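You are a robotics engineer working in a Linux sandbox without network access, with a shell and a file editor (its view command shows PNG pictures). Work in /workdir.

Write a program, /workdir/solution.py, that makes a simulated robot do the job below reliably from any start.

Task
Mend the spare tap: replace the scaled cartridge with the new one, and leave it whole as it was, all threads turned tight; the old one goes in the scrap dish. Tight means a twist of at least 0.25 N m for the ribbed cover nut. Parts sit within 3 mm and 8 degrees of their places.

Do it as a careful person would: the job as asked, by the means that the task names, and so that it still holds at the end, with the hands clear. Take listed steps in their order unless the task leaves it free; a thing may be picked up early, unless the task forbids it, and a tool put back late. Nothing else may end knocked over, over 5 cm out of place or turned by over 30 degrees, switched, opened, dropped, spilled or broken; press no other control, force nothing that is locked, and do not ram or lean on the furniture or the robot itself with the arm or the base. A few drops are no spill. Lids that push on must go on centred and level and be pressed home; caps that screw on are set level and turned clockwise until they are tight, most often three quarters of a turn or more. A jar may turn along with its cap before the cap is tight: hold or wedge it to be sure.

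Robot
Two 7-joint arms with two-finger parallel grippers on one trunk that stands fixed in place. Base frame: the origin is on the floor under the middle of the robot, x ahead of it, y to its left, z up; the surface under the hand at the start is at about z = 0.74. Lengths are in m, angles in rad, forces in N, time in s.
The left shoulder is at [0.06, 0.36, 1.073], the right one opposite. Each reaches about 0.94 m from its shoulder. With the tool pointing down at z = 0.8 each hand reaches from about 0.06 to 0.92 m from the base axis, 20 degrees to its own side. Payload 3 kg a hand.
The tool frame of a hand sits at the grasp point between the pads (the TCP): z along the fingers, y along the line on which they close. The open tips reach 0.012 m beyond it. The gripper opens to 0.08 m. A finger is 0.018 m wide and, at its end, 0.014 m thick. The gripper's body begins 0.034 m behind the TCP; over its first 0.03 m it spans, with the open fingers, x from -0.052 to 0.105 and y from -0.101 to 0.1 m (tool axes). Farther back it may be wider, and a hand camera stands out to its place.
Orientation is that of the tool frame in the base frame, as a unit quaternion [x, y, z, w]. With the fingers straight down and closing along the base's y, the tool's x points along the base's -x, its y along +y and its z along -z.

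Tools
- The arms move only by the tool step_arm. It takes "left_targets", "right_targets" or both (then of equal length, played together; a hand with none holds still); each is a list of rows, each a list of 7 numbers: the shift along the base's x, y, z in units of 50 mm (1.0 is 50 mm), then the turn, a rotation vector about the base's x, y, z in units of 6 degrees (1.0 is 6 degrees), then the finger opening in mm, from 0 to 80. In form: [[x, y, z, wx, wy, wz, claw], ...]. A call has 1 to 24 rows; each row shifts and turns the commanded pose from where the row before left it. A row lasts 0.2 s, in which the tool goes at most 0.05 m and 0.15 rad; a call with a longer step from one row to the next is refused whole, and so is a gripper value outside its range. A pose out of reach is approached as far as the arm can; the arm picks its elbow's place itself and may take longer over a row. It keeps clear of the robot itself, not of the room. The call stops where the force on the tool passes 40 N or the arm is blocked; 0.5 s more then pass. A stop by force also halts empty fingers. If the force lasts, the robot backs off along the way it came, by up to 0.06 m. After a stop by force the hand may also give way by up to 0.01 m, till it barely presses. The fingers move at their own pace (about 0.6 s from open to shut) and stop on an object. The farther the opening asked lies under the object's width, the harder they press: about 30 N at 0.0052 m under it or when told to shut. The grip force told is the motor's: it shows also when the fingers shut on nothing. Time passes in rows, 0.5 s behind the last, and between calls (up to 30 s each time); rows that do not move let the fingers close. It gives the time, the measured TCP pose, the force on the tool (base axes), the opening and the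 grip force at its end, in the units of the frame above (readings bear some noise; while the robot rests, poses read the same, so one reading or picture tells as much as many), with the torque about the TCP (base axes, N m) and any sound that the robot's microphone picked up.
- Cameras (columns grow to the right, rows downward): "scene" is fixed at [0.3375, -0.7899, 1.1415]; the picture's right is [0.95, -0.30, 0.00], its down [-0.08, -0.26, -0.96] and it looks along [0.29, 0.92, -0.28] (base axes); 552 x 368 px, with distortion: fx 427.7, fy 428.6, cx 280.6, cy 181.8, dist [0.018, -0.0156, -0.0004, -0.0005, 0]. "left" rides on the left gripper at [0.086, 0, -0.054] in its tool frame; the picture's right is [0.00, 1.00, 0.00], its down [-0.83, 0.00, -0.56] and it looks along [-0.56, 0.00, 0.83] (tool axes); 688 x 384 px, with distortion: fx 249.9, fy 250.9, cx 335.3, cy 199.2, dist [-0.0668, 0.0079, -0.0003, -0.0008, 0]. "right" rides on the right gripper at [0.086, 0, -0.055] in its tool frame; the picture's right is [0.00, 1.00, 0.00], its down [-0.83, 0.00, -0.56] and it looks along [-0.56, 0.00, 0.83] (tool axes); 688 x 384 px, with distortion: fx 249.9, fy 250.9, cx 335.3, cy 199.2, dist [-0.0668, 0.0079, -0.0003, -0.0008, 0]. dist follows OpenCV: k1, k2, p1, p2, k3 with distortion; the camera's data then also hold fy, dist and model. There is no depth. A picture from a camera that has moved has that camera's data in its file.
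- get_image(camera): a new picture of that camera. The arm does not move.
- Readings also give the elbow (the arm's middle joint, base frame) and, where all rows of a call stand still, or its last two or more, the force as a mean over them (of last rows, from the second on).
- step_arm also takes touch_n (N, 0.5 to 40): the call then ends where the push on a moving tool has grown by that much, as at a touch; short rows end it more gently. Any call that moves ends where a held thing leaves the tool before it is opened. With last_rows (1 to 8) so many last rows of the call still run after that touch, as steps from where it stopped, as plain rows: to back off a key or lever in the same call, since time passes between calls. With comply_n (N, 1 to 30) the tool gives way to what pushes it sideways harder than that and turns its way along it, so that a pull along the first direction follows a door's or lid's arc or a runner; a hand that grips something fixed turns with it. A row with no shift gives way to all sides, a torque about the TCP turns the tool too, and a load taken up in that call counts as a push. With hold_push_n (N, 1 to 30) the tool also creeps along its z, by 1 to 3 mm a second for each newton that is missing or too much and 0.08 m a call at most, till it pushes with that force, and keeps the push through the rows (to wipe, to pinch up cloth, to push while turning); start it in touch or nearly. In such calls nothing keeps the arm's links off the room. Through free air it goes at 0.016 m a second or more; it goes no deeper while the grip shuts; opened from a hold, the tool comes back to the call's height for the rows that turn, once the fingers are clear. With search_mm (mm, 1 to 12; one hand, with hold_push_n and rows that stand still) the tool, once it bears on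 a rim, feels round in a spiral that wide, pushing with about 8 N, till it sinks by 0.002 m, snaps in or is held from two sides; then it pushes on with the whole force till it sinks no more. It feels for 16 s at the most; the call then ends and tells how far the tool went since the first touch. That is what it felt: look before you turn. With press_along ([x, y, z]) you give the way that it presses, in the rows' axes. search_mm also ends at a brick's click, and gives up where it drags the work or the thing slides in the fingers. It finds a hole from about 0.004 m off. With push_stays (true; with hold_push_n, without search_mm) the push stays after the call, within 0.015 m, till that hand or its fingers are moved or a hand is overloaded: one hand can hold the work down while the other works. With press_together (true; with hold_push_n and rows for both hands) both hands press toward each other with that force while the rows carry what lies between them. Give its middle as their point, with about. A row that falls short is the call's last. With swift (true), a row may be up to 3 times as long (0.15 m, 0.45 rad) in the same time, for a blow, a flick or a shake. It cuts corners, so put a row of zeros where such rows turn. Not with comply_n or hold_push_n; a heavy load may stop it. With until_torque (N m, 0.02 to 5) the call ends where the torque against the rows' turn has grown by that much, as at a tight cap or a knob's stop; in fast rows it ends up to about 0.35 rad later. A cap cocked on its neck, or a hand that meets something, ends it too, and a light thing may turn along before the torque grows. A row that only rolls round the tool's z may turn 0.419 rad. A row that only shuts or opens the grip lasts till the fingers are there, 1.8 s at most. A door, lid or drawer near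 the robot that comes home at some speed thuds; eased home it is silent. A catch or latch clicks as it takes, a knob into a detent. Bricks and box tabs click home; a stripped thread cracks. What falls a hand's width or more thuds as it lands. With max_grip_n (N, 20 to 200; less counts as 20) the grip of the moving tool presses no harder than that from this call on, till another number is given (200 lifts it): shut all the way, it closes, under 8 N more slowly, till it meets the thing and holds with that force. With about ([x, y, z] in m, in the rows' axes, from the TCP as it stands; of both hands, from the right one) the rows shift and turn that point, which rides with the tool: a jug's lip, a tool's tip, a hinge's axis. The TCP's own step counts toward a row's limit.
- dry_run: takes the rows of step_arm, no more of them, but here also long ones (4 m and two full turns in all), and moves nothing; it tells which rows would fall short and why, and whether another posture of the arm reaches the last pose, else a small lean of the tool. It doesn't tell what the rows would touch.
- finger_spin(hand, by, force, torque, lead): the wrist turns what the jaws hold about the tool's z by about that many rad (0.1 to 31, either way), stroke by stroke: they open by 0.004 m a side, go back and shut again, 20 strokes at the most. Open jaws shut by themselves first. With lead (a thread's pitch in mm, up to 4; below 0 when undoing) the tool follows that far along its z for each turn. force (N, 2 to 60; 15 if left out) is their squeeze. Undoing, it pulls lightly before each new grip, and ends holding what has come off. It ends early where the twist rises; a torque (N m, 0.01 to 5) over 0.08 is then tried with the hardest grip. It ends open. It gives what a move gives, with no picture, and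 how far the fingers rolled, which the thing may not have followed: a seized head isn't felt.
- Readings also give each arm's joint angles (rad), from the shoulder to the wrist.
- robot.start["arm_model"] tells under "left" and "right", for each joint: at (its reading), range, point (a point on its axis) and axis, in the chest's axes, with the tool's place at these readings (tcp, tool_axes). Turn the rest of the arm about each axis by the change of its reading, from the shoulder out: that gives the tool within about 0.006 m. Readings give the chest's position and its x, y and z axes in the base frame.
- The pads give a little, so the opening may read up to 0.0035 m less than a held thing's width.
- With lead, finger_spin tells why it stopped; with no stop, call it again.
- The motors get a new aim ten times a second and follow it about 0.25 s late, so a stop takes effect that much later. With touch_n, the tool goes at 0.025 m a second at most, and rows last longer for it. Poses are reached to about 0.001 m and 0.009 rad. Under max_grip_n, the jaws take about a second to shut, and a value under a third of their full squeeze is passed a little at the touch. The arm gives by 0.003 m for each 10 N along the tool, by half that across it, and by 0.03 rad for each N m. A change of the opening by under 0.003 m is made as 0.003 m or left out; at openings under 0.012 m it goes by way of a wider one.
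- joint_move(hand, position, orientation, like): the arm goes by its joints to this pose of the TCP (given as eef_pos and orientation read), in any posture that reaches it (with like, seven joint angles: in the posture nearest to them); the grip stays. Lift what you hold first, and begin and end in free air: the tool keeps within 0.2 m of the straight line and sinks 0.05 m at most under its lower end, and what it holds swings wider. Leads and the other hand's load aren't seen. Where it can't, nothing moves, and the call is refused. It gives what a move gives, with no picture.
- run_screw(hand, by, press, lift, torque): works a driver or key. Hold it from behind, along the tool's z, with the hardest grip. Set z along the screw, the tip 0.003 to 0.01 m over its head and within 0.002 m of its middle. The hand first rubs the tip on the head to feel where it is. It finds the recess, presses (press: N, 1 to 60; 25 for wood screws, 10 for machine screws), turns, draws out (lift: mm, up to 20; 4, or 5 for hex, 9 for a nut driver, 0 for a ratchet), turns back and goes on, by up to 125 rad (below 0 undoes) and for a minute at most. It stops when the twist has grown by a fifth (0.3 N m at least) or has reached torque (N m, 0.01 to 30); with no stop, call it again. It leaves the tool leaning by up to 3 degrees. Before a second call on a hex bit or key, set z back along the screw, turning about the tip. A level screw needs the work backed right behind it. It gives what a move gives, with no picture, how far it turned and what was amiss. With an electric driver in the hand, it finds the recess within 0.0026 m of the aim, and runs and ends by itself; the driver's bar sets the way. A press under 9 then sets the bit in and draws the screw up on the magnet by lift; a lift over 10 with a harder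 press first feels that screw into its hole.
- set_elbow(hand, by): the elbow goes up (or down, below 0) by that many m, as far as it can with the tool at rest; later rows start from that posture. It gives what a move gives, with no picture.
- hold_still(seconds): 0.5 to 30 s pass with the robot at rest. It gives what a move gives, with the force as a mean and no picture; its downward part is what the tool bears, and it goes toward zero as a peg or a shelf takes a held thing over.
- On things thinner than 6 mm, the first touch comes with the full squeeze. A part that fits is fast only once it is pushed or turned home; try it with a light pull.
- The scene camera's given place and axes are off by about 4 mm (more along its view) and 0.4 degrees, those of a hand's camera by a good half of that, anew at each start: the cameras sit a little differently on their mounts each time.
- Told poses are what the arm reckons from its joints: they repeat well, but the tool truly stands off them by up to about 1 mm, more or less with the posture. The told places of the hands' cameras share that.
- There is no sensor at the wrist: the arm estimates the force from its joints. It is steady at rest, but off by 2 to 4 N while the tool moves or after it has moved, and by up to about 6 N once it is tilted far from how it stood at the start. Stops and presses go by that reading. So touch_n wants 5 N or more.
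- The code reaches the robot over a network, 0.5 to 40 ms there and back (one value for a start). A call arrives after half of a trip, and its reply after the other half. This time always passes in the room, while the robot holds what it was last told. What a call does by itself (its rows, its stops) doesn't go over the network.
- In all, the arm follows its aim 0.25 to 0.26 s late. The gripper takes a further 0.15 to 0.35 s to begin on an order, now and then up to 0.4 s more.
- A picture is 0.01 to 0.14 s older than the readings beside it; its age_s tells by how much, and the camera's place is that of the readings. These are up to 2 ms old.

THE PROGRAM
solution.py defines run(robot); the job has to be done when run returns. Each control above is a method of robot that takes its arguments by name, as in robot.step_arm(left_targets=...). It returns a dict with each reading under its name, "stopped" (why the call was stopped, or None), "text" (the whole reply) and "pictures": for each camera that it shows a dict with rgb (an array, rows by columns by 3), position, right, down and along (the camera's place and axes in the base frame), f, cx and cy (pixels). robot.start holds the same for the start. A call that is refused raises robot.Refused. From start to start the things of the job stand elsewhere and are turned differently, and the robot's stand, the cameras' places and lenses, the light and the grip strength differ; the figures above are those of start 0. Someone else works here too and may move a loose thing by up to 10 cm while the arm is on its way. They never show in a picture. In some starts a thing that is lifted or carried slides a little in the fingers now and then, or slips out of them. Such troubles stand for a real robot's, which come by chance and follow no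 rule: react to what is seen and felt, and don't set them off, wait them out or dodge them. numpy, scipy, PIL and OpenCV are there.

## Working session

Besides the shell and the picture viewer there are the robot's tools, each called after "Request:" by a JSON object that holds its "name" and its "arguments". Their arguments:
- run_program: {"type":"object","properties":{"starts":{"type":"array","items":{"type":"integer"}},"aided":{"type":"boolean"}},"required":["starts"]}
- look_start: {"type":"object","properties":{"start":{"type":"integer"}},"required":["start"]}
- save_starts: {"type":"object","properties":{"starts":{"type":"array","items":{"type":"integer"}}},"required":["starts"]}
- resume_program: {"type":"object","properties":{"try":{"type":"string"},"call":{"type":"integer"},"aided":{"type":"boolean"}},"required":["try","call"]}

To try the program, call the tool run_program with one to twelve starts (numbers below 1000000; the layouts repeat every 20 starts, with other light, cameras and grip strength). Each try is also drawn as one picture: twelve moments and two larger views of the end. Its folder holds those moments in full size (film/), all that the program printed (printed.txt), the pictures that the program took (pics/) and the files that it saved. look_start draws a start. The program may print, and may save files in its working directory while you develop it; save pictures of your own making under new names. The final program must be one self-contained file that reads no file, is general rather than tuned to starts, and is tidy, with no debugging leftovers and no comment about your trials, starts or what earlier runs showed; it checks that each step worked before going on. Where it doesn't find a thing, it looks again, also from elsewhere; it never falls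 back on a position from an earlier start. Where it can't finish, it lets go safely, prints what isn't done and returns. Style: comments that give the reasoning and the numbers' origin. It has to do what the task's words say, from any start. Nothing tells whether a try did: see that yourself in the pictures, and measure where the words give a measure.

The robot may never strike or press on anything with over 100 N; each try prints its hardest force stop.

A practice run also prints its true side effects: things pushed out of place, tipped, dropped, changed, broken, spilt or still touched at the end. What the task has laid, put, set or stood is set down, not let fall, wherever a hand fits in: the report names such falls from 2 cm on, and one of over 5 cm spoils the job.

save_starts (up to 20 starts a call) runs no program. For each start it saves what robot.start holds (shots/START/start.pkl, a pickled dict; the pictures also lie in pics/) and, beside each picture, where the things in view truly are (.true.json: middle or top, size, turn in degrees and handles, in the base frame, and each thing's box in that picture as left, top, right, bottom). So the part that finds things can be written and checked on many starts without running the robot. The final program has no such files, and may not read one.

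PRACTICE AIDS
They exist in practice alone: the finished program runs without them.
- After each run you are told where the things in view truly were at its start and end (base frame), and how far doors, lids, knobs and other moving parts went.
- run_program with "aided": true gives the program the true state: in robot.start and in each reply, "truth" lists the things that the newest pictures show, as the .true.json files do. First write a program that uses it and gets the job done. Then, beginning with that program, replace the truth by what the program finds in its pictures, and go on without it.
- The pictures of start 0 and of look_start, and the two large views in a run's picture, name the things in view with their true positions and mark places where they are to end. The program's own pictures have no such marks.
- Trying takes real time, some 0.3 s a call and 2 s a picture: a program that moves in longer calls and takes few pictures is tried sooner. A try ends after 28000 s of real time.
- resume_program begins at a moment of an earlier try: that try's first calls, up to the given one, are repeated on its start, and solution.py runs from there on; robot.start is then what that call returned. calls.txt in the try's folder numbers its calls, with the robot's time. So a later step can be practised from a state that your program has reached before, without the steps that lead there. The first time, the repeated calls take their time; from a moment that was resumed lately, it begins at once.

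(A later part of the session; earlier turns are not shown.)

```bash
cd /workdir; cat src/g_job.py
```

```text
# ---------------------------------------------------------------- the job

SWING = 100                       # a stroke on the nut goes this far either side of the middle of the wrist's range
STROKE = PITCH * 2 * SWING / 360  # what the nut travels in one
TIGHT = 0.35                      # N m: the 0.25 asked for, and 0.1 for the error of the torque's estimate


class Job(Bench):
    """Each step tells whether its check has shown it to be done; if not, it is called again."""

    def __init__(self, robot):
        super().__init__(robot)
        self.ready = False     # all parts have been found
        self.scrapped = False  # the scaled cartridge has been set down in the dish
        self.retakes = 0       # attempts to take it out again after it has fallen in
        self.zero = None       # what feel gives on the tight nut: the error of this arm's heights at the tap

    # ------------------------------------------------------------ finding things

    def prepare(self):
        """Maps the bench and finds the tap, the dish and the spare before anything is touched."""
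        self.tap, self.parts = None, {}
        for arm in self.arms:
            self.park(arm)
        views = self.survey(0.04 if len(self.cells) else 0.0)
        standing, self.cells = carve(views)
        self.fixed = np.zeros((0, 3))
        dots = self.spot_tap(views)
        if dots is None:
            return False
        dishes, spares = self.candidates(views, DISH), self.candidates(views, NEW)
        if not (dishes and spares):
            return False
        # The tap and the spare have shapes of their own, so their blurred shadows are taken out of the map.
        standing = standing[cKDTree(self.obstacles()[:, :2]).query(standing[:, :2])[0] > 0.03]
        self.parts[DISH], self.fixed = dishes[0], standing
        # One arm does it all, so that its errors cancel: the one with the shorter reach to the farthest place.
        places = [at(pose.origin, TABLE + 0.06) for pose in (self.tap, dishes[0], spares[0])]
        self.main = min(self.arms, key=lambda arm: max(np.linalg.norm(place - arm.shoulder) for place in places))
        if not self.measure_tap(dots):
            return False
        for guess in spares[:3]:
            self.fixed = standing[apart(standing, guess @ NEW.middle) > 0.034]
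            pose = self.inspect(NEW, guess @ NEW.middle)
            if pose:
                self.parts[NEW], self.ready = pose, True
                return True
        return False

    def place_tap(self, dots, yaw):
        self.tap = Pose(rot('z', yaw), at(dots, TABLE))
        self.parts.update({model: self.seated(model) for model in (OLD, NUT, HANDLE)})

    def spot_tap(self, views):
        """The pair of dots that most views agree on, anywhere in both arms' reach. Anything at another height,
        like the drawings on the leaflets, falls on a different place in each view."""
        pairs = [(strength, (red + blue) / 2, heading(red - blue) + 90) for view in views
                 for strength, red, blue in dot_pairs(view, np.array([0.55, 0.0, DOTS_Z]), 0.3, 3)]
        if not pairs:
            return None
        votes = [sum(s for s, p, y in pairs if apart(p, point) < 0.012 and abs(wrap(y - yaw)) < 30)
                 for _, point, yaw in pairs]
        _, dots, yaw = pairs[int(np.argmax(votes))]
        self.place_tap(dots, yaw)
        return dots

    def measure_tap(self, dots):
        """Five close views of the dots, across half a turn of the wrist, part the camera's error from their place."""
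        self.use(self.main)
        arm, views = self.arm, []
        for turn, tilt, distance in ((-90, 20, 0.15), (-90, -10, 0.13), (0, 10, 0.13), (90, 25, 0.2), (90, -5, 0.13)):
            self.travel(looking_at(dots, arm.easy_yaw(dots) - turn * arm.side, tilt, distance))
            views.append(arm.look())
        seen = sightings(views, dots)
        if len(seen) < 4:
            return False
        dots, yaw, misfit = solve_dots(seen, dots, arm.camera)
        self.place_tap(dots, yaw)
        return misfit < 1.0

    # ------------------------------------------------------------ taking the tap apart

    def take_off(self, model):
        """Takes a part off the tap, if it is on it, and sets it aside."""
        if self.on_tap(self.parts[model]):
            if not (self.unscrew() if model is NUT else self.pick(model)):
                self.find(model)
                return False
            self.put_aside()
        return True

    def on_nut(self, rise, turn):
        """The stance round the nut when it is this far above its seat, turned from the middle of the wrist's range."""
        point = self.seated(NUT) @ (0, 0, NUT.hold[0] + rise)
        return stance(point, self.main.easy_yaw(point) + turn)

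    def grip_nut(self, where, arriving=False):
        """Grips the nut, coming down on it or swinging back round it with 6 mm to spare on each side."""
        arm = self.arm
        if arriving:
            arm.claw = 70
            self.travel(raised(where, 0.04))
            if arm.lower(where, 8.0):
                raise Blocked()
        else:
            arm.open(64)
        arm.settle(where)
        if not arm.grip(NUT.hold[1]):
            raise Blocked()

    def free_hand(self):
        """Lets go of something that is fixed."""
        arm = self.arm
        arm.open(max(arm.claw, arm.opening * 1000 + 16))
        arm.go(drawn_back(arm.here, 0.06), step=0.02)

    def centre_on_nut(self):
        """Gripping the fixed nut draws the hand onto its axis along the closing line; three headings fix the axis."""
        arm, lines, reached = self.arm, [], []
        for turn in (SWING, 0, -SWING):
            self.grip_nut(self.on_nut(0, turn), arriving=not lines)
            lines.append(arm.pose.axes[:2, 1])
            reached.append(lines[-1] @ arm.pose.origin[:2])
        self.tap = Pose(self.tap.axes, at(np.linalg.lstsq(np.array(lines), np.array(reached), rcond=None)[0], TABLE))

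    def unscrew(self):
        """Turns the nut off in strokes that rise with the thread. From the last half turn on, each ends with a pull
        of 4 mm: a nut that is still on its thread leaves that to the arm's give, some 8 N, and doesn't come."""
        arm, felt = self.main, self.feel(NUT)
        untouched = self.zero is None
        if untouched:
            self.centre_on_nut()
            self.zero = felt
        rise = max(felt - self.zero, 0)
        for stroke in range(12):  # twice the strokes that the thread takes
            self.grip_nut(self.on_nut(rise, -SWING), arriving=stroke == 0 and not untouched)
            if stroke or rise < THREAD:
                rise += STROKE * (rise < THREAD)
                arm.move(self.on_nut(rise, SWING), pressing=True)
            if rise > THREAD - PITCH / 2:
                end = as_stance(arm.aim, arm.here[3])
                arm.move(raised(end, 0.004), step=0.002, pressing=True)
                if arm.height > end[2] + 0.0025:
                    self.take(NUT, arm.pose @ Pose(DOWN, (0, 0, NUT.hold[0])))
                    return True
                arm.move(end, step=0.002, pressing=True)
        self.free_hand()
        return False

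    def scrap_old(self):
        """Sets the scaled cartridge down in the dish; the next call then has to see it there. One that has fallen
        in is taken again and set down properly, unless six attempts at that fail. A touch over 8 mm above the
        bottom is the dish's rim."""
        dish, pose = self.find(DISH), self.find(OLD)
        if self.in_dish(pose @ (0, 0, OLD.waist[0])):
            if self.scrapped or self.retakes == 6:
                return True
            self.retakes += 1
        self.scrapped = False
        if not self.pick(OLD):
            return False
        spots = [(-0.3 * np.hypot(x, y), dish @ (x, y, 0.004)) for x in (-0.022, 0, 0.022) for y in (-0.011, 0, 0.011)]
        self.scrapped = self.set_down(spots, self.arm.here[4], 0.008)
        return False

    # ------------------------------------------------------------ putting it together

    def fetch(self, model):
        """Takes a part upright in the main hand, and gives the stance in which it is home. Where that can't be done
        at once, the part is first taken off the tap, turned over or moved into the open, and the answer is None."""
        def home(arm, grasp):
            return arm.stance_for(self.seated(model) @ grasp.inverse())

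        def suits(arm, where):  # the wrist has to have the turn left that brings a key or a lever into line
            return -0.06 * (model is not NUT and arm.strain(home(arm, tool(where).inverse() @ pose)) > 0.9)

        pose = self.find(model)
        if self.on_tap(pose):
            self.take_off(model)
        elif not pose.upright:
            self.turn_over(model)
        elif self.pick(model, suits):
            if self.arm is self.main and abs(self.arm.here[4]) < 5:
                return self.on_nut(0, SWING) if model is NUT else home(self.arm, self.grasp)
            self.put_aside()
        return None

    def lower_onto_tap(self, home):
        """Lines the held part up 4 mm over its entry and lowers it until it touches, at the latest 6 mm past home."""
        arm, clear = self.arm, self.entry(self.held) - self.seated(self.held).origin[2]
        self.travel(raised(home, clear + 0.012))
        arm.settle(raised(home, clear + 0.004), step=0.01)
        arm.lower(raised(home, -0.006))

    def work_in(self, home, within, rim):
        """Where the held part has stopped short, feels round for the hole (0) while it is higher than rim, and turns
        it up to 12 degrees either way, in steps smaller than the key's play of 6. Tells how far it is above home."""
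        arm = self.arm
        for turn in (0, 0, 4, 4, 4, -16, -4, -4, 0, 12):
            if arm.height - home[2] < within:
                break
            if turn:
                arm.turn(turn, hold_push_n=6)
            elif arm.height - home[2] > rim:
                arm.stand(2, hold_push_n=8, search_mm=8)
        return arm.height - home[2]

    def seat_new(self):
        """The cartridge only reaches its seat with the key in its slot, so its height shows that it sits right.
        It isn't let go unless it is well inside the bore, which is 30 mm deep."""
        home = self.fetch(NEW)
        if home is None:
            return False
        self.lower_onto_tap(home)
        if self.work_in(home, 0.0015, 0.010) > 0.012:
            return False
        # The lever will point as the stem does, so the key isn't left pressed against one side of its slot.
        if abs(turn := home[3] - self.arm.here[3]) > 1.5:
            self.arm.turn(turn, hold_push_n=6)
        self.let_go(30)
        return abs(self.feel(NEW) - self.zero) < 0.002

    def twist(self):
        """Turns the nut on in steps of 3 degrees across one rib or more; the highest twist that it stands, against
        the reading with the fingers open. They slip on the ribs at about twice the twist asked for, sparing the thread.
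        """
        arm, readings = self.arm, []
        for _ in range(12):
            arm.turn(-3)
            readings.append(arm.reading('torque')[2])
        arm.open(64)
        return max(readings) - arm.reading('torque')[2]

    def screw_nut_on(self):
        home = self.fetch(NUT)
        if home is None:
            return False
        arm = self.arm
        self.lower_onto_tap(home)
        self.let_go(64)
        # Let go, the nut should lie level on the start of its thread. If it stands over 2 mm higher it has caught
        # on the rim: grips from two sides draw it onto the axis.
        rise = self.feel(NUT) - self.zero
        for turn in (SWING - 90, SWING) * 2:
            if rise < THREAD + 0.002:
                break
            self.grip_nut(self.on_nut(rise, turn), arriving=True)
            arm.lower(self.on_nut(0, turn))
            self.free_hand()
            rise = self.feel(NUT) - self.zero
        if not 0 <= rise < THREAD + 0.002:
            return False
        # The first two strokes bear down by 1 mm, so that the thread takes. It can't be tight before the fifth.
        for stroke in range(10):
            self.grip_nut(self.on_nut(rise, SWING), arriving=stroke == 0)
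            rise = max(rise - STROKE, 0)
            stopped = arm.move(self.on_nut(rise - 0.001 * (stroke < 2), -SWING), pressing=True, until_torque=TIGHT)
            if stroke >= 4 and (stopped or stroke > 4) and (twist := self.twist()) > TIGHT:
                print(f'The cover nut stands a twist of {twist:.2f} N m.')
                self.free_hand()
                self.parts[NUT] = self.seated(NUT)
                return abs(self.feel(NUT) - self.zero) < PITCH / 2  # a cocked nut is stiff too, but stands higher
        return False

    def press_handle_on(self):
        """Sets the handle on the stem and presses it home with the fingertips; its detent takes 20 N. The catch
        snaps as it takes, but may pop out again as a hard press ends, and a light touch then puts it back.
        The limits are those of the task, 3 mm and 8 degrees."""
        home = self.fetch(HANDLE)
        if home is None:
            return False
        arm = self.arm
        arm.heard = ''
        self.lower_onto_tap(home)
        if self.work_in(home, 0.003, 0.003) > 0.008:
            return False
        self.let_go(66)
        for push in (25, 0, 0, 30, 0, 0, 0):
            rise = self.feel(HANDLE, push) - self.zero
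            if not push and arm.heard.rfind('snap') > arm.heard.rfind('pop'):
                break
        else:
            return False
        home = self.parts[HANDLE] = self.seated(HANDLE)
        arm.claw = 80
        views = self.views_of(home @ (0.04, 0, 0.03)) if abs(rise) < 0.003 else []  # the middle of the lever
        return bool(views) and abs(wrap(HANDLE.fit(views, home, (0, 0, 0, 0, 0, 6)).yaw - home.yaw)) < 8

    # ------------------------------------------------------------ carrying on after a mishap

    def recover(self):
        """After a failed attempt: what is still held is set down, and what has slipped is found again."""
        arm = self.arm
        if self.held:
            arm.stand()  # empty fingers get the time to shut
        if self.held and arm.opening > 0.004:
            arm.width = arm.opening
            arm.go(raised(arm.here, 0.04), step=0.008)
            self.put_aside()
        elif arm.claw == 0 and arm.opening > 0.004:
            self.free_hand()
        if self.held:
            print(f'The {self.held.name} has slipped from the fingers.')
            self.fallen.add(self.held)
        self.held = self.grasp = None
        for model in (HANDLE, NUT, OLD, NEW):
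            if self.ready and model not in self.parts:
                self.find(model)

    def persist(self, step, attempts):
        """Repeats a step until its own check says that it has worked."""
        for _ in range(attempts):
            try:
                self.recover()
                if step():
                    return True
            except Slipped:
                continue
            except (Blocked, self.robot.Refused):
                print('The hand did not get where it was sent.')
                self.misses.append(self.plan)
        return False

    def withdraw(self):
        self.arm.open(80)
        self.park(self.arm)
        return True

    def mend(self):
        """Setting a fallen part upright uses up to four attempts, so the later steps are given more of them."""
        steps = [('find the tap, the dish and the spare', self.prepare, 3),
                 ('pull the handle off', lambda: self.take_off(HANDLE), 6),
                 ('unscrew the cover nut', lambda: self.take_off(NUT), 6),
                 ('put the scaled cartridge in the dish', self.scrap_old, 14),
                 ('seat the new cartridge', self.seat_new, 14),
                 ('screw the cover nut tight', self.screw_nut_on, 14),
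                 ('press the handle on', self.press_handle_on, 14),
                 ('see that no fall has upset the dish', lambda: self.fallen <= {OLD} or self.scrap_old(), 8)]
        try:
            while steps and self.persist(*steps[0][1:]):
                steps.pop(0)
        except Missing as name:
            print(f'The {name} is nowhere to be seen.')
        finally:
            self.ready = False
            self.persist(self.withdraw, 3)
            if self.retakes and not self.scrapped:
                print('The scaled cartridge has fallen into the dish and could not be set down there anew.')
            print('Not done: ' + '; '.join(step[0] for step in steps) + '.' if steps else 'The tap is mended.')


def run(robot):
    Job(robot).mend()
```

```bash
cd /workdir; cat src/f_bench.py
```

```text
# ---------------------------------------------------------------- work on the bench

def looking_at(point, yaw, tilt, distance):
    """The stance that shows point above the fingers: 23 degrees off the tool's axis, where the camera's is at 34."""
    axes = tool(stance(point, yaw, tilt)).axes
    return stance(point - axes @ (distance * rot('y', -23) @ UP + CAMERA), yaw, tilt)


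def resting_stance(model, grasp, spot, yaw, tilt):
    """The stance in which a part held with this grasp just touches down, centred on spot."""
    points = tool(stance(np.zeros(3), yaw, tilt)) @ grasp @ model.outline
    return stance(spot - at((points.min(0) + points.max(0)) / 2, points[:, 2].min()), yaw, tilt)


def best_tilt(model, grasp, lean):
    """The hand's tilt that brings the held part nearest to this lean, with a lever level, and what is then missing.
    The hand mustn't meet the bench: the camera sets the limit on one side and the gripper's body on the other."""
    def missing(tilt):
        pose = Pose(rot('y', tilt) @ DOWN, np.zeros(3)) @ grasp
        slope = heading((np.hypot(*pose.axes[:2, 0]), pose.axes[2, 0])) if model is HANDLE and lean else 0
        return abs(pose.lean - lean) + abs(slope)

    spot, nothing = TABLE * UP, np.zeros((0, 3))
    for tilt in sorted(range(-33, 61, 3), key=missing):
        if clearance(tool(resting_stance(model, grasp, spot, 0, tilt)), 0.06, nothing) >= SAFE:
            return tilt, missing(tilt)
    return 0, 180


def lying_grasps(model, pose):
    """Ways to take a part that isn't upright: (merit, stance, width). Best is across its waist, with a closing line
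    about which it can be turned over. Where that has no room, any other pinch will do to move it, the nearer to
    its middle the better. The hand, open by 6 mm a side, has to clear the bench and the rest of the part."""
    along = heading(pose.axes[:, 2]) if pose.lean < 135 else pose.yaw + 90
    turns = range(0, 360, 180 if pose.lean < 135 or model is HANDLE else 30)
    found = [(-0.0001 * abs(tilt), drawn_back(stance(pose @ (0, 0, model.waist[0]), along + turn, tilt), 0.004),
              model.waist[1]) for turn in turns for tilt in range(-30, 56, 5)]
    for point, turn, tilt, back in itertools.product(model.spine, range(0, 360, 30), (-25, 0, 25, 45), (0.004, 0.016)):
        hand = tool(drawn_back(stance(pose @ point, along + turn, tilt), back))
        pinch = model.pinched(hand.inverse() @ pose)
        if pinch:
            merit = -0.03 - 0.5 * np.linalg.norm(point - model.middle) - 0.0003 * abs(tilt)
            found.append((merit, stance(hand @ (0, pinch[0], 0), along + turn, tilt), pinch[1]))
    own = pose @ model.outline
    return [grasp for grasp in found if clearance(tool(grasp[1]), grasp[2] + 0.012, own) >= SAFE]


def upright_grasps(model, pose):
    """Ways to take an upright part by its stem, rim or hub, best from straight above: (merit, stance, width)."""
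    if model is NUT:
        turns = [(0, turn) for turn in range(0, 360, 15)]
    elif model is HANDLE:  # the fingers beside the lever, or up to 25 degrees off that
        turns = [(-0.0004 * abs(off) - 0.004 * (side == 0), side + off) for side in (0, 180) for off in (-25, 0, 25)]
    else:  # the flats of the stem
        turns = [(0, turn) for turn in range(0, 360, 90)]
    # A slanting grip only serves to move a part out of a tight place; its lower edge needs 2.5 mm more room.
    return [(merit - 0.04 * (tilt != 0) - 0.001 * abs(tilt),
             stance(pose @ (0, 0, model.hold[0] + 0.0025 * (tilt != 0)), pose.yaw + turn, tilt), model.hold[1])
            for merit, turn in turns for tilt in (0, 15, -15, 30, -30, 45)]


class Bench:
    """Looking, travelling, picking up and setting down.

    Plans are ranked by a merit in metres of clearance: what else matters is priced by the clearance that it is worth.
    """

    def __init__(self, robot):
        readings = dict(robot.start)
        self.robot = robot
        self.arms = [Arm(robot, name, readings) for name in ('right', 'left')]
        self.arm = self.main = self.arms[0]         # the arm over the bench, and the one that works on the tap
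        self.tap = None                             # on the bench under the tap's axis, with x along the lever
        self.parts = {}                             # each loose thing's last known pose, unless held or dropped
        self.fixed = self.cells = np.zeros((0, 3))  # all else that stands there, and the bench itself
        self.held = self.grasp = None               # the part in the fingers, and its pose in the tool frame
        self.fallen = set()                         # parts that have slipped and may lie any way
        self.plan, self.misses = self.arm.here, []  # the first stance of the plan last chosen, and of those that failed

    # ------------------------------------------------------------ where things are

    def seated(self, model):
        return self.tap.shifted(model.seat * UP)

    def entry(self, model):
        """The height at which a part's foot is level with what it goes into or over: the rim, or the stem's top."""
        return RIM if model in (NEW, OLD) else TABLE + NEW.seat + NEW.top

    def on_tap(self, pose):
        return apart(pose.origin, self.tap.origin) < 0.015 and pose.origin[2] > TABLE + 0.06 and pose.upright

    def in_dish(self, point):
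        """Whether point is over the dish's flat bottom, 90 by 66 mm."""
        return DISH in self.parts and (abs((self.parts[DISH].inverse() @ point)[:2]) < (0.045, 0.033)).all()

    def floor(self, point):
        """The height of what a thing there rests on: the tap, its block, the dish's bottom or the bench."""
        if apart(point, self.tap.origin) < 0.024:
            return RIM
        if (abs((self.tap.inverse() @ point)[:2]) < (0.05, 0.06)).all():
            return TABLE + 0.03
        return TABLE + 0.004 * self.in_dish(point)

    def obstacles(self, but=None, fixtures=(BLOCK, TAP)):
        points = [pose @ model.outline for model, pose in self.parts.items() if model is not but]
        return np.vstack([self.fixed, *points] + [self.tap @ shape for shape in fixtures if self.tap])

    # ------------------------------------------------------------ travelling

    def gap(self, stances, obstacles, claw, grasp=None):
        """The least clearance over these stances; with grasp, that of the held part too."""
        load = None
        if grasp:
            points = grasp @ self.held.outline
            load = (points.min(0), points.max(0))
        return min(clearance(tool(where), claw / 1000, obstacles, load) for where in stances)

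    def route(self, goal):
        """Up, across and down: across at the least height that keeps 2 cm from everything, so that a part that
        slips doesn't fall far. A hand that leans by over 25 degrees comes upright for the crossing, since leaning
        and turning at once can wind the wrist up against its stops."""
        start, obstacles = self.arm.here, self.obstacles()
        for height in itertools.count(max(start[2], goal[2]), 0.015):
            up, over = (raised(end, height - end[2]) for end in (start, goal))
            across = [up, *(stance(end[:3], end[3], end[4] * (abs(end[4]) < 26)) for end in (up, over)), over]
            stances = [s for a, b in legs(up, across) for s in between(a, b, 0.025, 12)]
            if height > OVERHEAD + 0.05 or self.gap(stances, obstacles, self.arm.claw, self.grasp) >= 0.02:
                return across + [goal]

    def travel(self, goal):
        """Goes there by the route, at two thirds of the speed while carrying."""
        self.arm.follow(lambda: self.route(goal), 0.03 if self.held else 0.045)

    @staticmethod
    def park(arm):
        """Up and out to the arm's own side, where the other one never comes."""
        aside = stance((0.35, 0.50 * arm.side, PARKED), 0)
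        arm.follow(lambda: [raised(arm.here, max(OVERHEAD - arm.height, 0)), aside], 0.045)

    def use(self, arm):
        """Only one arm is over the bench at a time."""
        if arm is not self.arm:
            self.park(self.arm)
            self.arm = arm

    def choose(self, options):
        """Of (merit, arm, stances, ...), the best whose stances that arm really reaches and gets back from. Last
        come plans that begin like one that has failed, or bring the forearm, 7 cm in radius, close to anything."""
        things = cKDTree(self.obstacles())

        def cost(option):
            merit, arm, stances = option[:3]
            repeats = sum((abs(stances[0] - miss) < (0.02, 0.02, 0.02, 10, 8)).all() for miss in self.misses)
            points = arm.forearm(min(stances, key=lambda where: where[2]))
            gap = min(things.query(points)[0].min(), points[0, 2] - TABLE) - 0.07
            return 0.01 * max(map(arm.strain, stances)) + 0.06 * repeats + 5 * max(SAFE - gap, 0) - merit

        options = sorted((option for option in options if max(map(option[1].strain, option[2])) < 1), key=cost)[:20]
        for count, option in enumerate(2 * options):
            self.use(option[1])
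            if count == len(options):  # none works from this posture, so the wrist may be at its stops
                self.arm.unwind()
            there = self.route(option[2][0])
            if self.arm.manages(there + option[2][1:] + there[:1:-1]):
                self.plan = option[2][0]
                return option
        return None

    # ------------------------------------------------------------ looking

    def survey(self, shift=0.0):
        """Eight views from overhead, each arm over its own half of the bench: two from its near edge and two from
        its middle, so that little stays hidden. The second time round they are all shifted a little."""
        views = []
        for arm in sorted(self.arms, key=lambda arm: arm is self.main):
            self.use(arm)
            inner, outer = (0.15, 0.40) if arm.side > 0 else (-0.05, -0.28)
            for x, y, yaw in ((0.38, outer, 0), (0.42, inner, 0), (0.64, inner, 150), (0.66, outer, 170)):
                self.travel(stance((x - shift, y + shift, OVERHEAD), -yaw * arm.side, 15))
                views.append(arm.look())
        return views

    def views_of(self, point):
        """Two close views: one from straight above (a tilt of 23), or as nearly as can be, and one slanting from
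        at least 22 degrees away. An open line of sight counts most, then the arm whose camera has been set right."""
        obstacles, views, taken = self.obstacles(), [], []
        screens = obstacles[apart(obstacles, point) > 0.035]
        # Room is left for a part that may lie on the tap unknown.
        obstacles = np.vstack([obstacles, self.seated(NEW).shifted(0.035 * UP) @ NEW.outline])
        for tilts in ((23, 8, 38), (-7, 8)):
            options = []
            for arm, turn, tilt, span in itertools.product(self.arms, range(-120, 121, 30), tilts, (0.19, 0.24, 0.3)):
                where = looking_at(point, arm.easy_yaw(point) + turn, tilt, span)
                line = (tool(where) @ CAMERA - point) / span
                if any(line @ other > 0.93 for other in taken) or arm.strain(where) > 1:
                    continue
                along = np.clip((screens - point) @ line, 0, span)
                open_view = min(np.linalg.norm(screens - point - along[:, None] * line, axis=1).min(), 0.035)
                if self.gap([where, raised(where, 0.05)], obstacles, arm.claw) > 0.02:
                    merit = (2 * open_view - 0.1 * span - 0.0007 * abs(tilt - tilts[0]) + 0.03 * (arm is self.main)
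                             - 0.00005 * abs(where[3] - arm.here[3]))
                    options.append((merit, arm, [where], line))
            option = self.choose(options)
            if option:
                self.travel(option[2][0])
                views.append(self.arm.look())
                taken.append(option[3])
        return views

    def candidates(self, views, model, near=None):
        """Poses that the part may have in these views, the likeliest first. Near a given place means within 20 cm,
        twice what someone else may have moved it."""
        known = self.obstacles(but=DISH, fixtures=[] if model in (NEW, OLD) else [TAP])
        bench, heights = cKDTree(self.cells), (0.02, 0.04, 0.06) if model in self.fallen else (0.02,)
        views = [view.without(known, bench) for view in views]
        places = [place for place in likely_places(views, model, heights)
                  if bench.query(at(place, TABLE))[0] < 0.025 and apart(place, self.tap.origin) < 0.5
                  and (near is None or apart(place, near) < 0.2)]
        places = places[:8] if near is None else places[:5] + [near]
        rests = [model.resting(views, place, self.floor(place)) for place in places]
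        poses = [found[0] for found in rests]
        if model in self.fallen:
            # A free pose always fits a little better than one at rest, so it has to win by 15 %.
            starts = list(zip(places[:3], rests)) + [(at(self.tap.origin, RIM + 0.02), [])]
            least = 1.15 * max([pose.explains for pose in poses] + [0])
            poses += [pose for pose in (model.tumbled(views, place, found) for place, found in starts)
                      if pose.explains > least and (pose @ model.outline)[:, 2].min() > TABLE - 0.006]
        return sorted((pose for pose in poses if pose.explains > 0.4 * model.enough[1]), key=lambda p: -p.explains)

    def inspect(self, model, place):
        """Looks closely at a place; the part's pose if it is there or near. A part over 25 mm from the middle of
        the views is looked at anew."""
        for _ in range(3):
            views = self.views_of(at(place, self.floor(place) + 0.025))
            poses = self.candidates(views, model, place) if views else []
            if not poses:
                return None
            if apart(poses[0] @ model.middle, place) < 0.025:
                pose = self.refine(views, model, poses[0])
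                return pose if pose.agrees >= model.enough[0] and poses[0].explains >= model.enough[1] else None
            place = poses[0] @ model.middle
        return None

    @staticmethod
    def refine(views, model, pose):
        """Fits with all samples. The key gives the new cartridge's heading, the square stem that of the old one,
        and the dots give the handle's axis."""
        if model in (NEW, OLD) and pose.upright:
            pose = model.fit(views, pose, (2, 2, 0, 0, 0, 0))
            if model is NEW:
                pose = Pose(rot('z', key_heading(views, pose.origin)), pose.origin)
            return model.fit(views, pose, (0.7, 0.7, 0, 0, 0, 0 if model is NEW else 25))
        pose = model.fit(views, pose, (2, 2, 0, 0, 0, 0 if model is NUT and not 20 < pose.lean < 160 else 4))
        if model is HANDLE and pose.upright:
            dots = pose @ (0, 0, HANDLE.top)
            seen = sightings(views, dots)
            if seen:
                pose.origin[:2] = solve_dots(seen, dots)[0][:2]
        return pose

    def feel(self, model, push=0):
        """Lowers the fingertips onto the tap: how far the part stands above its seat. For the nut they are opened
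        just wider than the cartridge; where the part is absent they go 8 mm deeper or meet something 6 mm lower.
        With push (N), they then press with that force for 1.6 s."""
        self.use(self.main)
        arm, top = self.arm, self.seated(model) @ (0, 0, model.top + TIPS)
        touching = arm.stance_for(Pose(self.tap.axes @ rot('z', 180) @ DOWN, top))  # the fingers beside the lever
        arm.claw = 39 if model is NUT else 0
        self.travel(raised(touching, 0.045))
        arm.stand()
        arm.lower(raised(touching, -0.008))
        rise = arm.height - touching[2]
        if push:
            arm.stand(8, hold_push_n=push)
        arm.go(raised(arm.here, 0.03), step=0.02)
        return rise

    def search(self, model, last):
        """A part that was on the tap, or has slipped, is felt for there, since chrome on chrome doesn't show; a
        cartridge that has fallen on it may lean or stand on the rim, so its colours are asked as well. A part that
        isn't there is looked for where it last was, or under the hand, and at last all over the bench, twice."""
        place = last @ model.middle if last else self.arm.pose.origin
        if model is not DISH and (not last or self.on_tap(last)):
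            rise = self.feel(model)
            if rise > -0.002:
                seen = model in self.fallen & {NEW, OLD} and rise > 0.003 and self.inspect(model, self.tap.origin)
                return seen if seen and not self.on_tap(seen) else self.seated(model).shifted(max(rise, 0) * UP)
        pose = self.inspect(model, place)
        for shift in (0.0, 0.04):
            for guess in [] if pose else self.candidates(self.survey(shift), model)[:3]:
                pose = pose or self.inspect(model, guess @ model.middle)
        return pose

    def find(self, model):
        """Where the part is now. While it is sought, its last pose must not blank it out of the views."""
        last, pose = self.parts.pop(model, None), None
        try:
            pose = self.search(model, last)
        finally:
            if pose or last:
                self.parts[model] = pose or last
        if not pose:
            raise Missing(model.name)
        return pose

    # ------------------------------------------------------------ picking up

    def plan_pick(self, model, pose, suits):
        """The best grasp by clearance and by suits(arm, stance), with the fingers 22 mm wider than the part, or 10
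        where it is tight. The last 7 cm are gone by touch, so there the hand may be a cell into the map, which
        errs on the large side; but that is the last choice. No wall of the dish may come between the fingers, or it
        would be carried off too."""
        obstacles, walls, options = self.obstacles(but=model), self.parts[DISH] @ DISH.outline, []
        grasps = (upright_grasps if pose.upright else lying_grasps)(model, pose)
        for arm, (merit, where, width) in itertools.product(self.arms, grasps):
            where = arm.stance_for(tool(where))
            before = drawn_back(where, 0.07)
            if arm.strain(where) > 1:
                continue
            merit += 0.04 * (arm is self.main) + suits(arm, where)
            for spare in {min(spare, 80 - width * 1000) for spare in (22, 10)}:
                claw = width * 1000 + spare
                slow = self.gap([where, drawn_back(where, 0.02), drawn_back(where, 0.045)], obstacles, claw)
                fast = self.gap([before, raised(before, 0.05)], obstacles, claw)
                caught = (abs(tool(where).inverse() @ walls) < (0.012, claw / 2000 + 0.003, TIPS + 0.003)).all(1).any()
                if fast > SAFE / 2 and slow > -CELL and not caught:
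                    options.append((merit + 0.0004 * spare + min(slow, fast, 0.025) + 10 * min(slow - SAFE, 0),
                                    arm, [before, where], claw, width))
        return self.choose(options)

    def pick(self, model, suits=lambda arm, where: 0):
        """Takes the part from where it was last seen; False if it wasn't there or wasn't caught."""
        pose = self.parts[model]
        option = self.plan_pick(model, pose, suits)
        if not option:
            return False
        _, arm, (before, where), claw, width = option
        arm.claw = claw
        self.travel(before)
        # It may have been moved while the arm was on its way. The fingers hide some of it, so little is asked.
        if not self.on_tap(pose) and model.rate([arm.look()], pose).agrees < 0.3 * model.enough[0]:
            return self.missed(model)
        if not arm.lower(where, 8.0):
            arm.settle(where)
        if arm.short_of(where) > 0.005 or not arm.grip(width):
            arm.open(claw)
            arm.go(before, step=0.02)
            return self.missed(model)
        closing = arm.pose.axes[:, 1]  # shutting has drawn the part to the middle of the fingers
        self.take(model, pose.shifted(closing * (closing @ (arm.pose.origin - where[:3]))))
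        return True

    def missed(self, model):
        print(f'The {model.name} could not be taken where it had been seen.')
        self.misses.append(self.plan)
        return False

    def take(self, model, pose):
        """Notes that the fingers hold this part and lifts it slowly: off the tap until it clears the stem or the rim
        by 12 mm, off the bench by 15 mm."""
        arm = self.arm
        self.held, self.grasp = model, arm.pose.inverse() @ pose
        self.parts.pop(model, None)
        lift = self.entry(model) - pose.origin[2] + 0.012 if self.on_tap(pose) else 0
        arm.go(raised(arm.here, max(lift, 0.015)), step=0.008)

    # ------------------------------------------------------------ setting down

    def free_spots(self):
        """A dozen bare places (merit, spot), 35 mm apart and in easy reach: the roomy ones near the tap first.
        Room beyond 10 cm, half the hand's width, is of no use. The bench's edge is kept half as far again, since
        what goes over it is lost."""
        cells = self.cells[::3]
        room = cKDTree(self.obstacles()[:, :2]).query(cells[:, :2])[0]
        border = np.minimum(cells - self.cells.min(0), self.cells.max(0) - cells)[:, :2].min(1) + 0.02
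        merit = np.minimum(np.minimum(room, border / 1.5), 0.10) - 0.15 * apart(cells, self.tap.origin)
        spots = []
        for k in np.argsort(-merit)[:600]:
            spot = at(cells[k], TABLE)
            if (self.main.strain(stance(spot, self.main.easy_yaw(spot))) < 0.85
                    and all(apart(spot, other) > 0.035 for _, other in spots)):
                spots.append((merit[k], spot))
        return spots[:12]

    def set_down(self, spots, tilt, early=np.inf, suits=lambda where: 0):
        """Lowers the held part on the best of these spots, by clearance and by suits(stance), with the hand at this
        tilt, and lets go once it touches, unless that is more than early metres too high."""
        arm, obstacles, options = self.arm, self.obstacles(), []
        claw, plan = min(arm.width * 1000 + 14, 80), cKDTree(obstacles[:, :2])
        for (merit, spot), turn in itertools.product(spots, range(-135, 136, 15)):
            where = resting_stance(self.held, self.grasp, spot, arm.easy_yaw(spot) + turn, tilt)
            if arm.strain(where) < 0.9:
                load = (tool(where) @ self.grasp) @ self.held.outline[::3]
                gap = min(self.gap([where, raised(where, 0.04), drawn_back(where, 0.05)], obstacles, claw),
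                          plan.query(load[:, :2])[0].min() + 0.005)
                if gap > -CELL / 2:
                    worth = merit + min(gap, 0.03) + 8 * min(gap - SAFE, 0) - 0.0001 * abs(where[3] - arm.here[3])
                    options.append((worth + suits(where), arm, [raised(where, 0.03), where, drawn_back(where, 0.06)]))
        option = self.choose(options)
        if not option:
            return False
        above, where, _ = option[2]
        self.travel(above)
        arm.lower(raised(where, -0.015))
        if arm.height > where[2] + early:
            return False
        self.let_go(claw)
        return True

    def let_go(self, claw):
        """Opens to claw (mm) and draws the fingers back clear of the part."""
        arm = self.arm
        self.parts[self.held] = arm.pose @ self.grasp
        self.held = self.grasp = None
        arm.open(claw)
        arm.go(drawn_back(arm.here, 0.06), step=0.02)

    def put_aside(self, tilt=None, **options):
        """Sets the held part down on the bench: with the hand at this tilt if there is room, else as it is held,
        and failing all that, on whatever is right below."""
        arm, spots = self.arm, self.free_spots()
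        if not any(self.set_down(spots, t, **options) for t in (tilt, arm.here[4], 0) if t is not None):
            arm.lower(raised(arm.here, TABLE - arm.height))
            self.let_go(arm.opening * 1000 + 14)

    def turn_over(self, model):
        """Turns a lying part by a quarter turn at most, from its head to its side or from there to its foot. The
        hand swings from one limit that the bench sets to the other; the part tips the last 8 degrees by itself, or 30
        at a pinch. If the grasp doesn't allow even that, the part is laid where one of the best four has room."""
        pose, obstacles = self.parts[model], self.obstacles(but=model)
        lean = 0 if pose.lean < 135 else 90

        def suits(_, where):
            return -0.004 * np.clip(best_tilt(model, tool(where).inverse() @ pose, lean)[1] - 8, 0, 22)

        def leaves_room(where):
            shift, gaps = tool(where) @ self.grasp @ pose.inverse(), [-0.02]
            for _, then, width in best:
                then = self.arm.stance_for(shift @ tool(then))
                if self.arm.strain(then) < 0.9:
                    gaps.append(self.gap([then, drawn_back(then, 0.07)], obstacles, width * 1000 + 10))
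            return 4 * min(max(gaps) - SAFE, 0)

        if self.pick(model, suits):
            tilt, missing = best_tilt(model, self.grasp, lean)
            if missing < 30:
                self.put_aside(tilt)
            else:
                best = sorted(lying_grasps(model, pose), key=lambda grasp: grasp[0] + suits(None, grasp[1]))[-4:]
                self.put_aside(suits=leaves_room)
```

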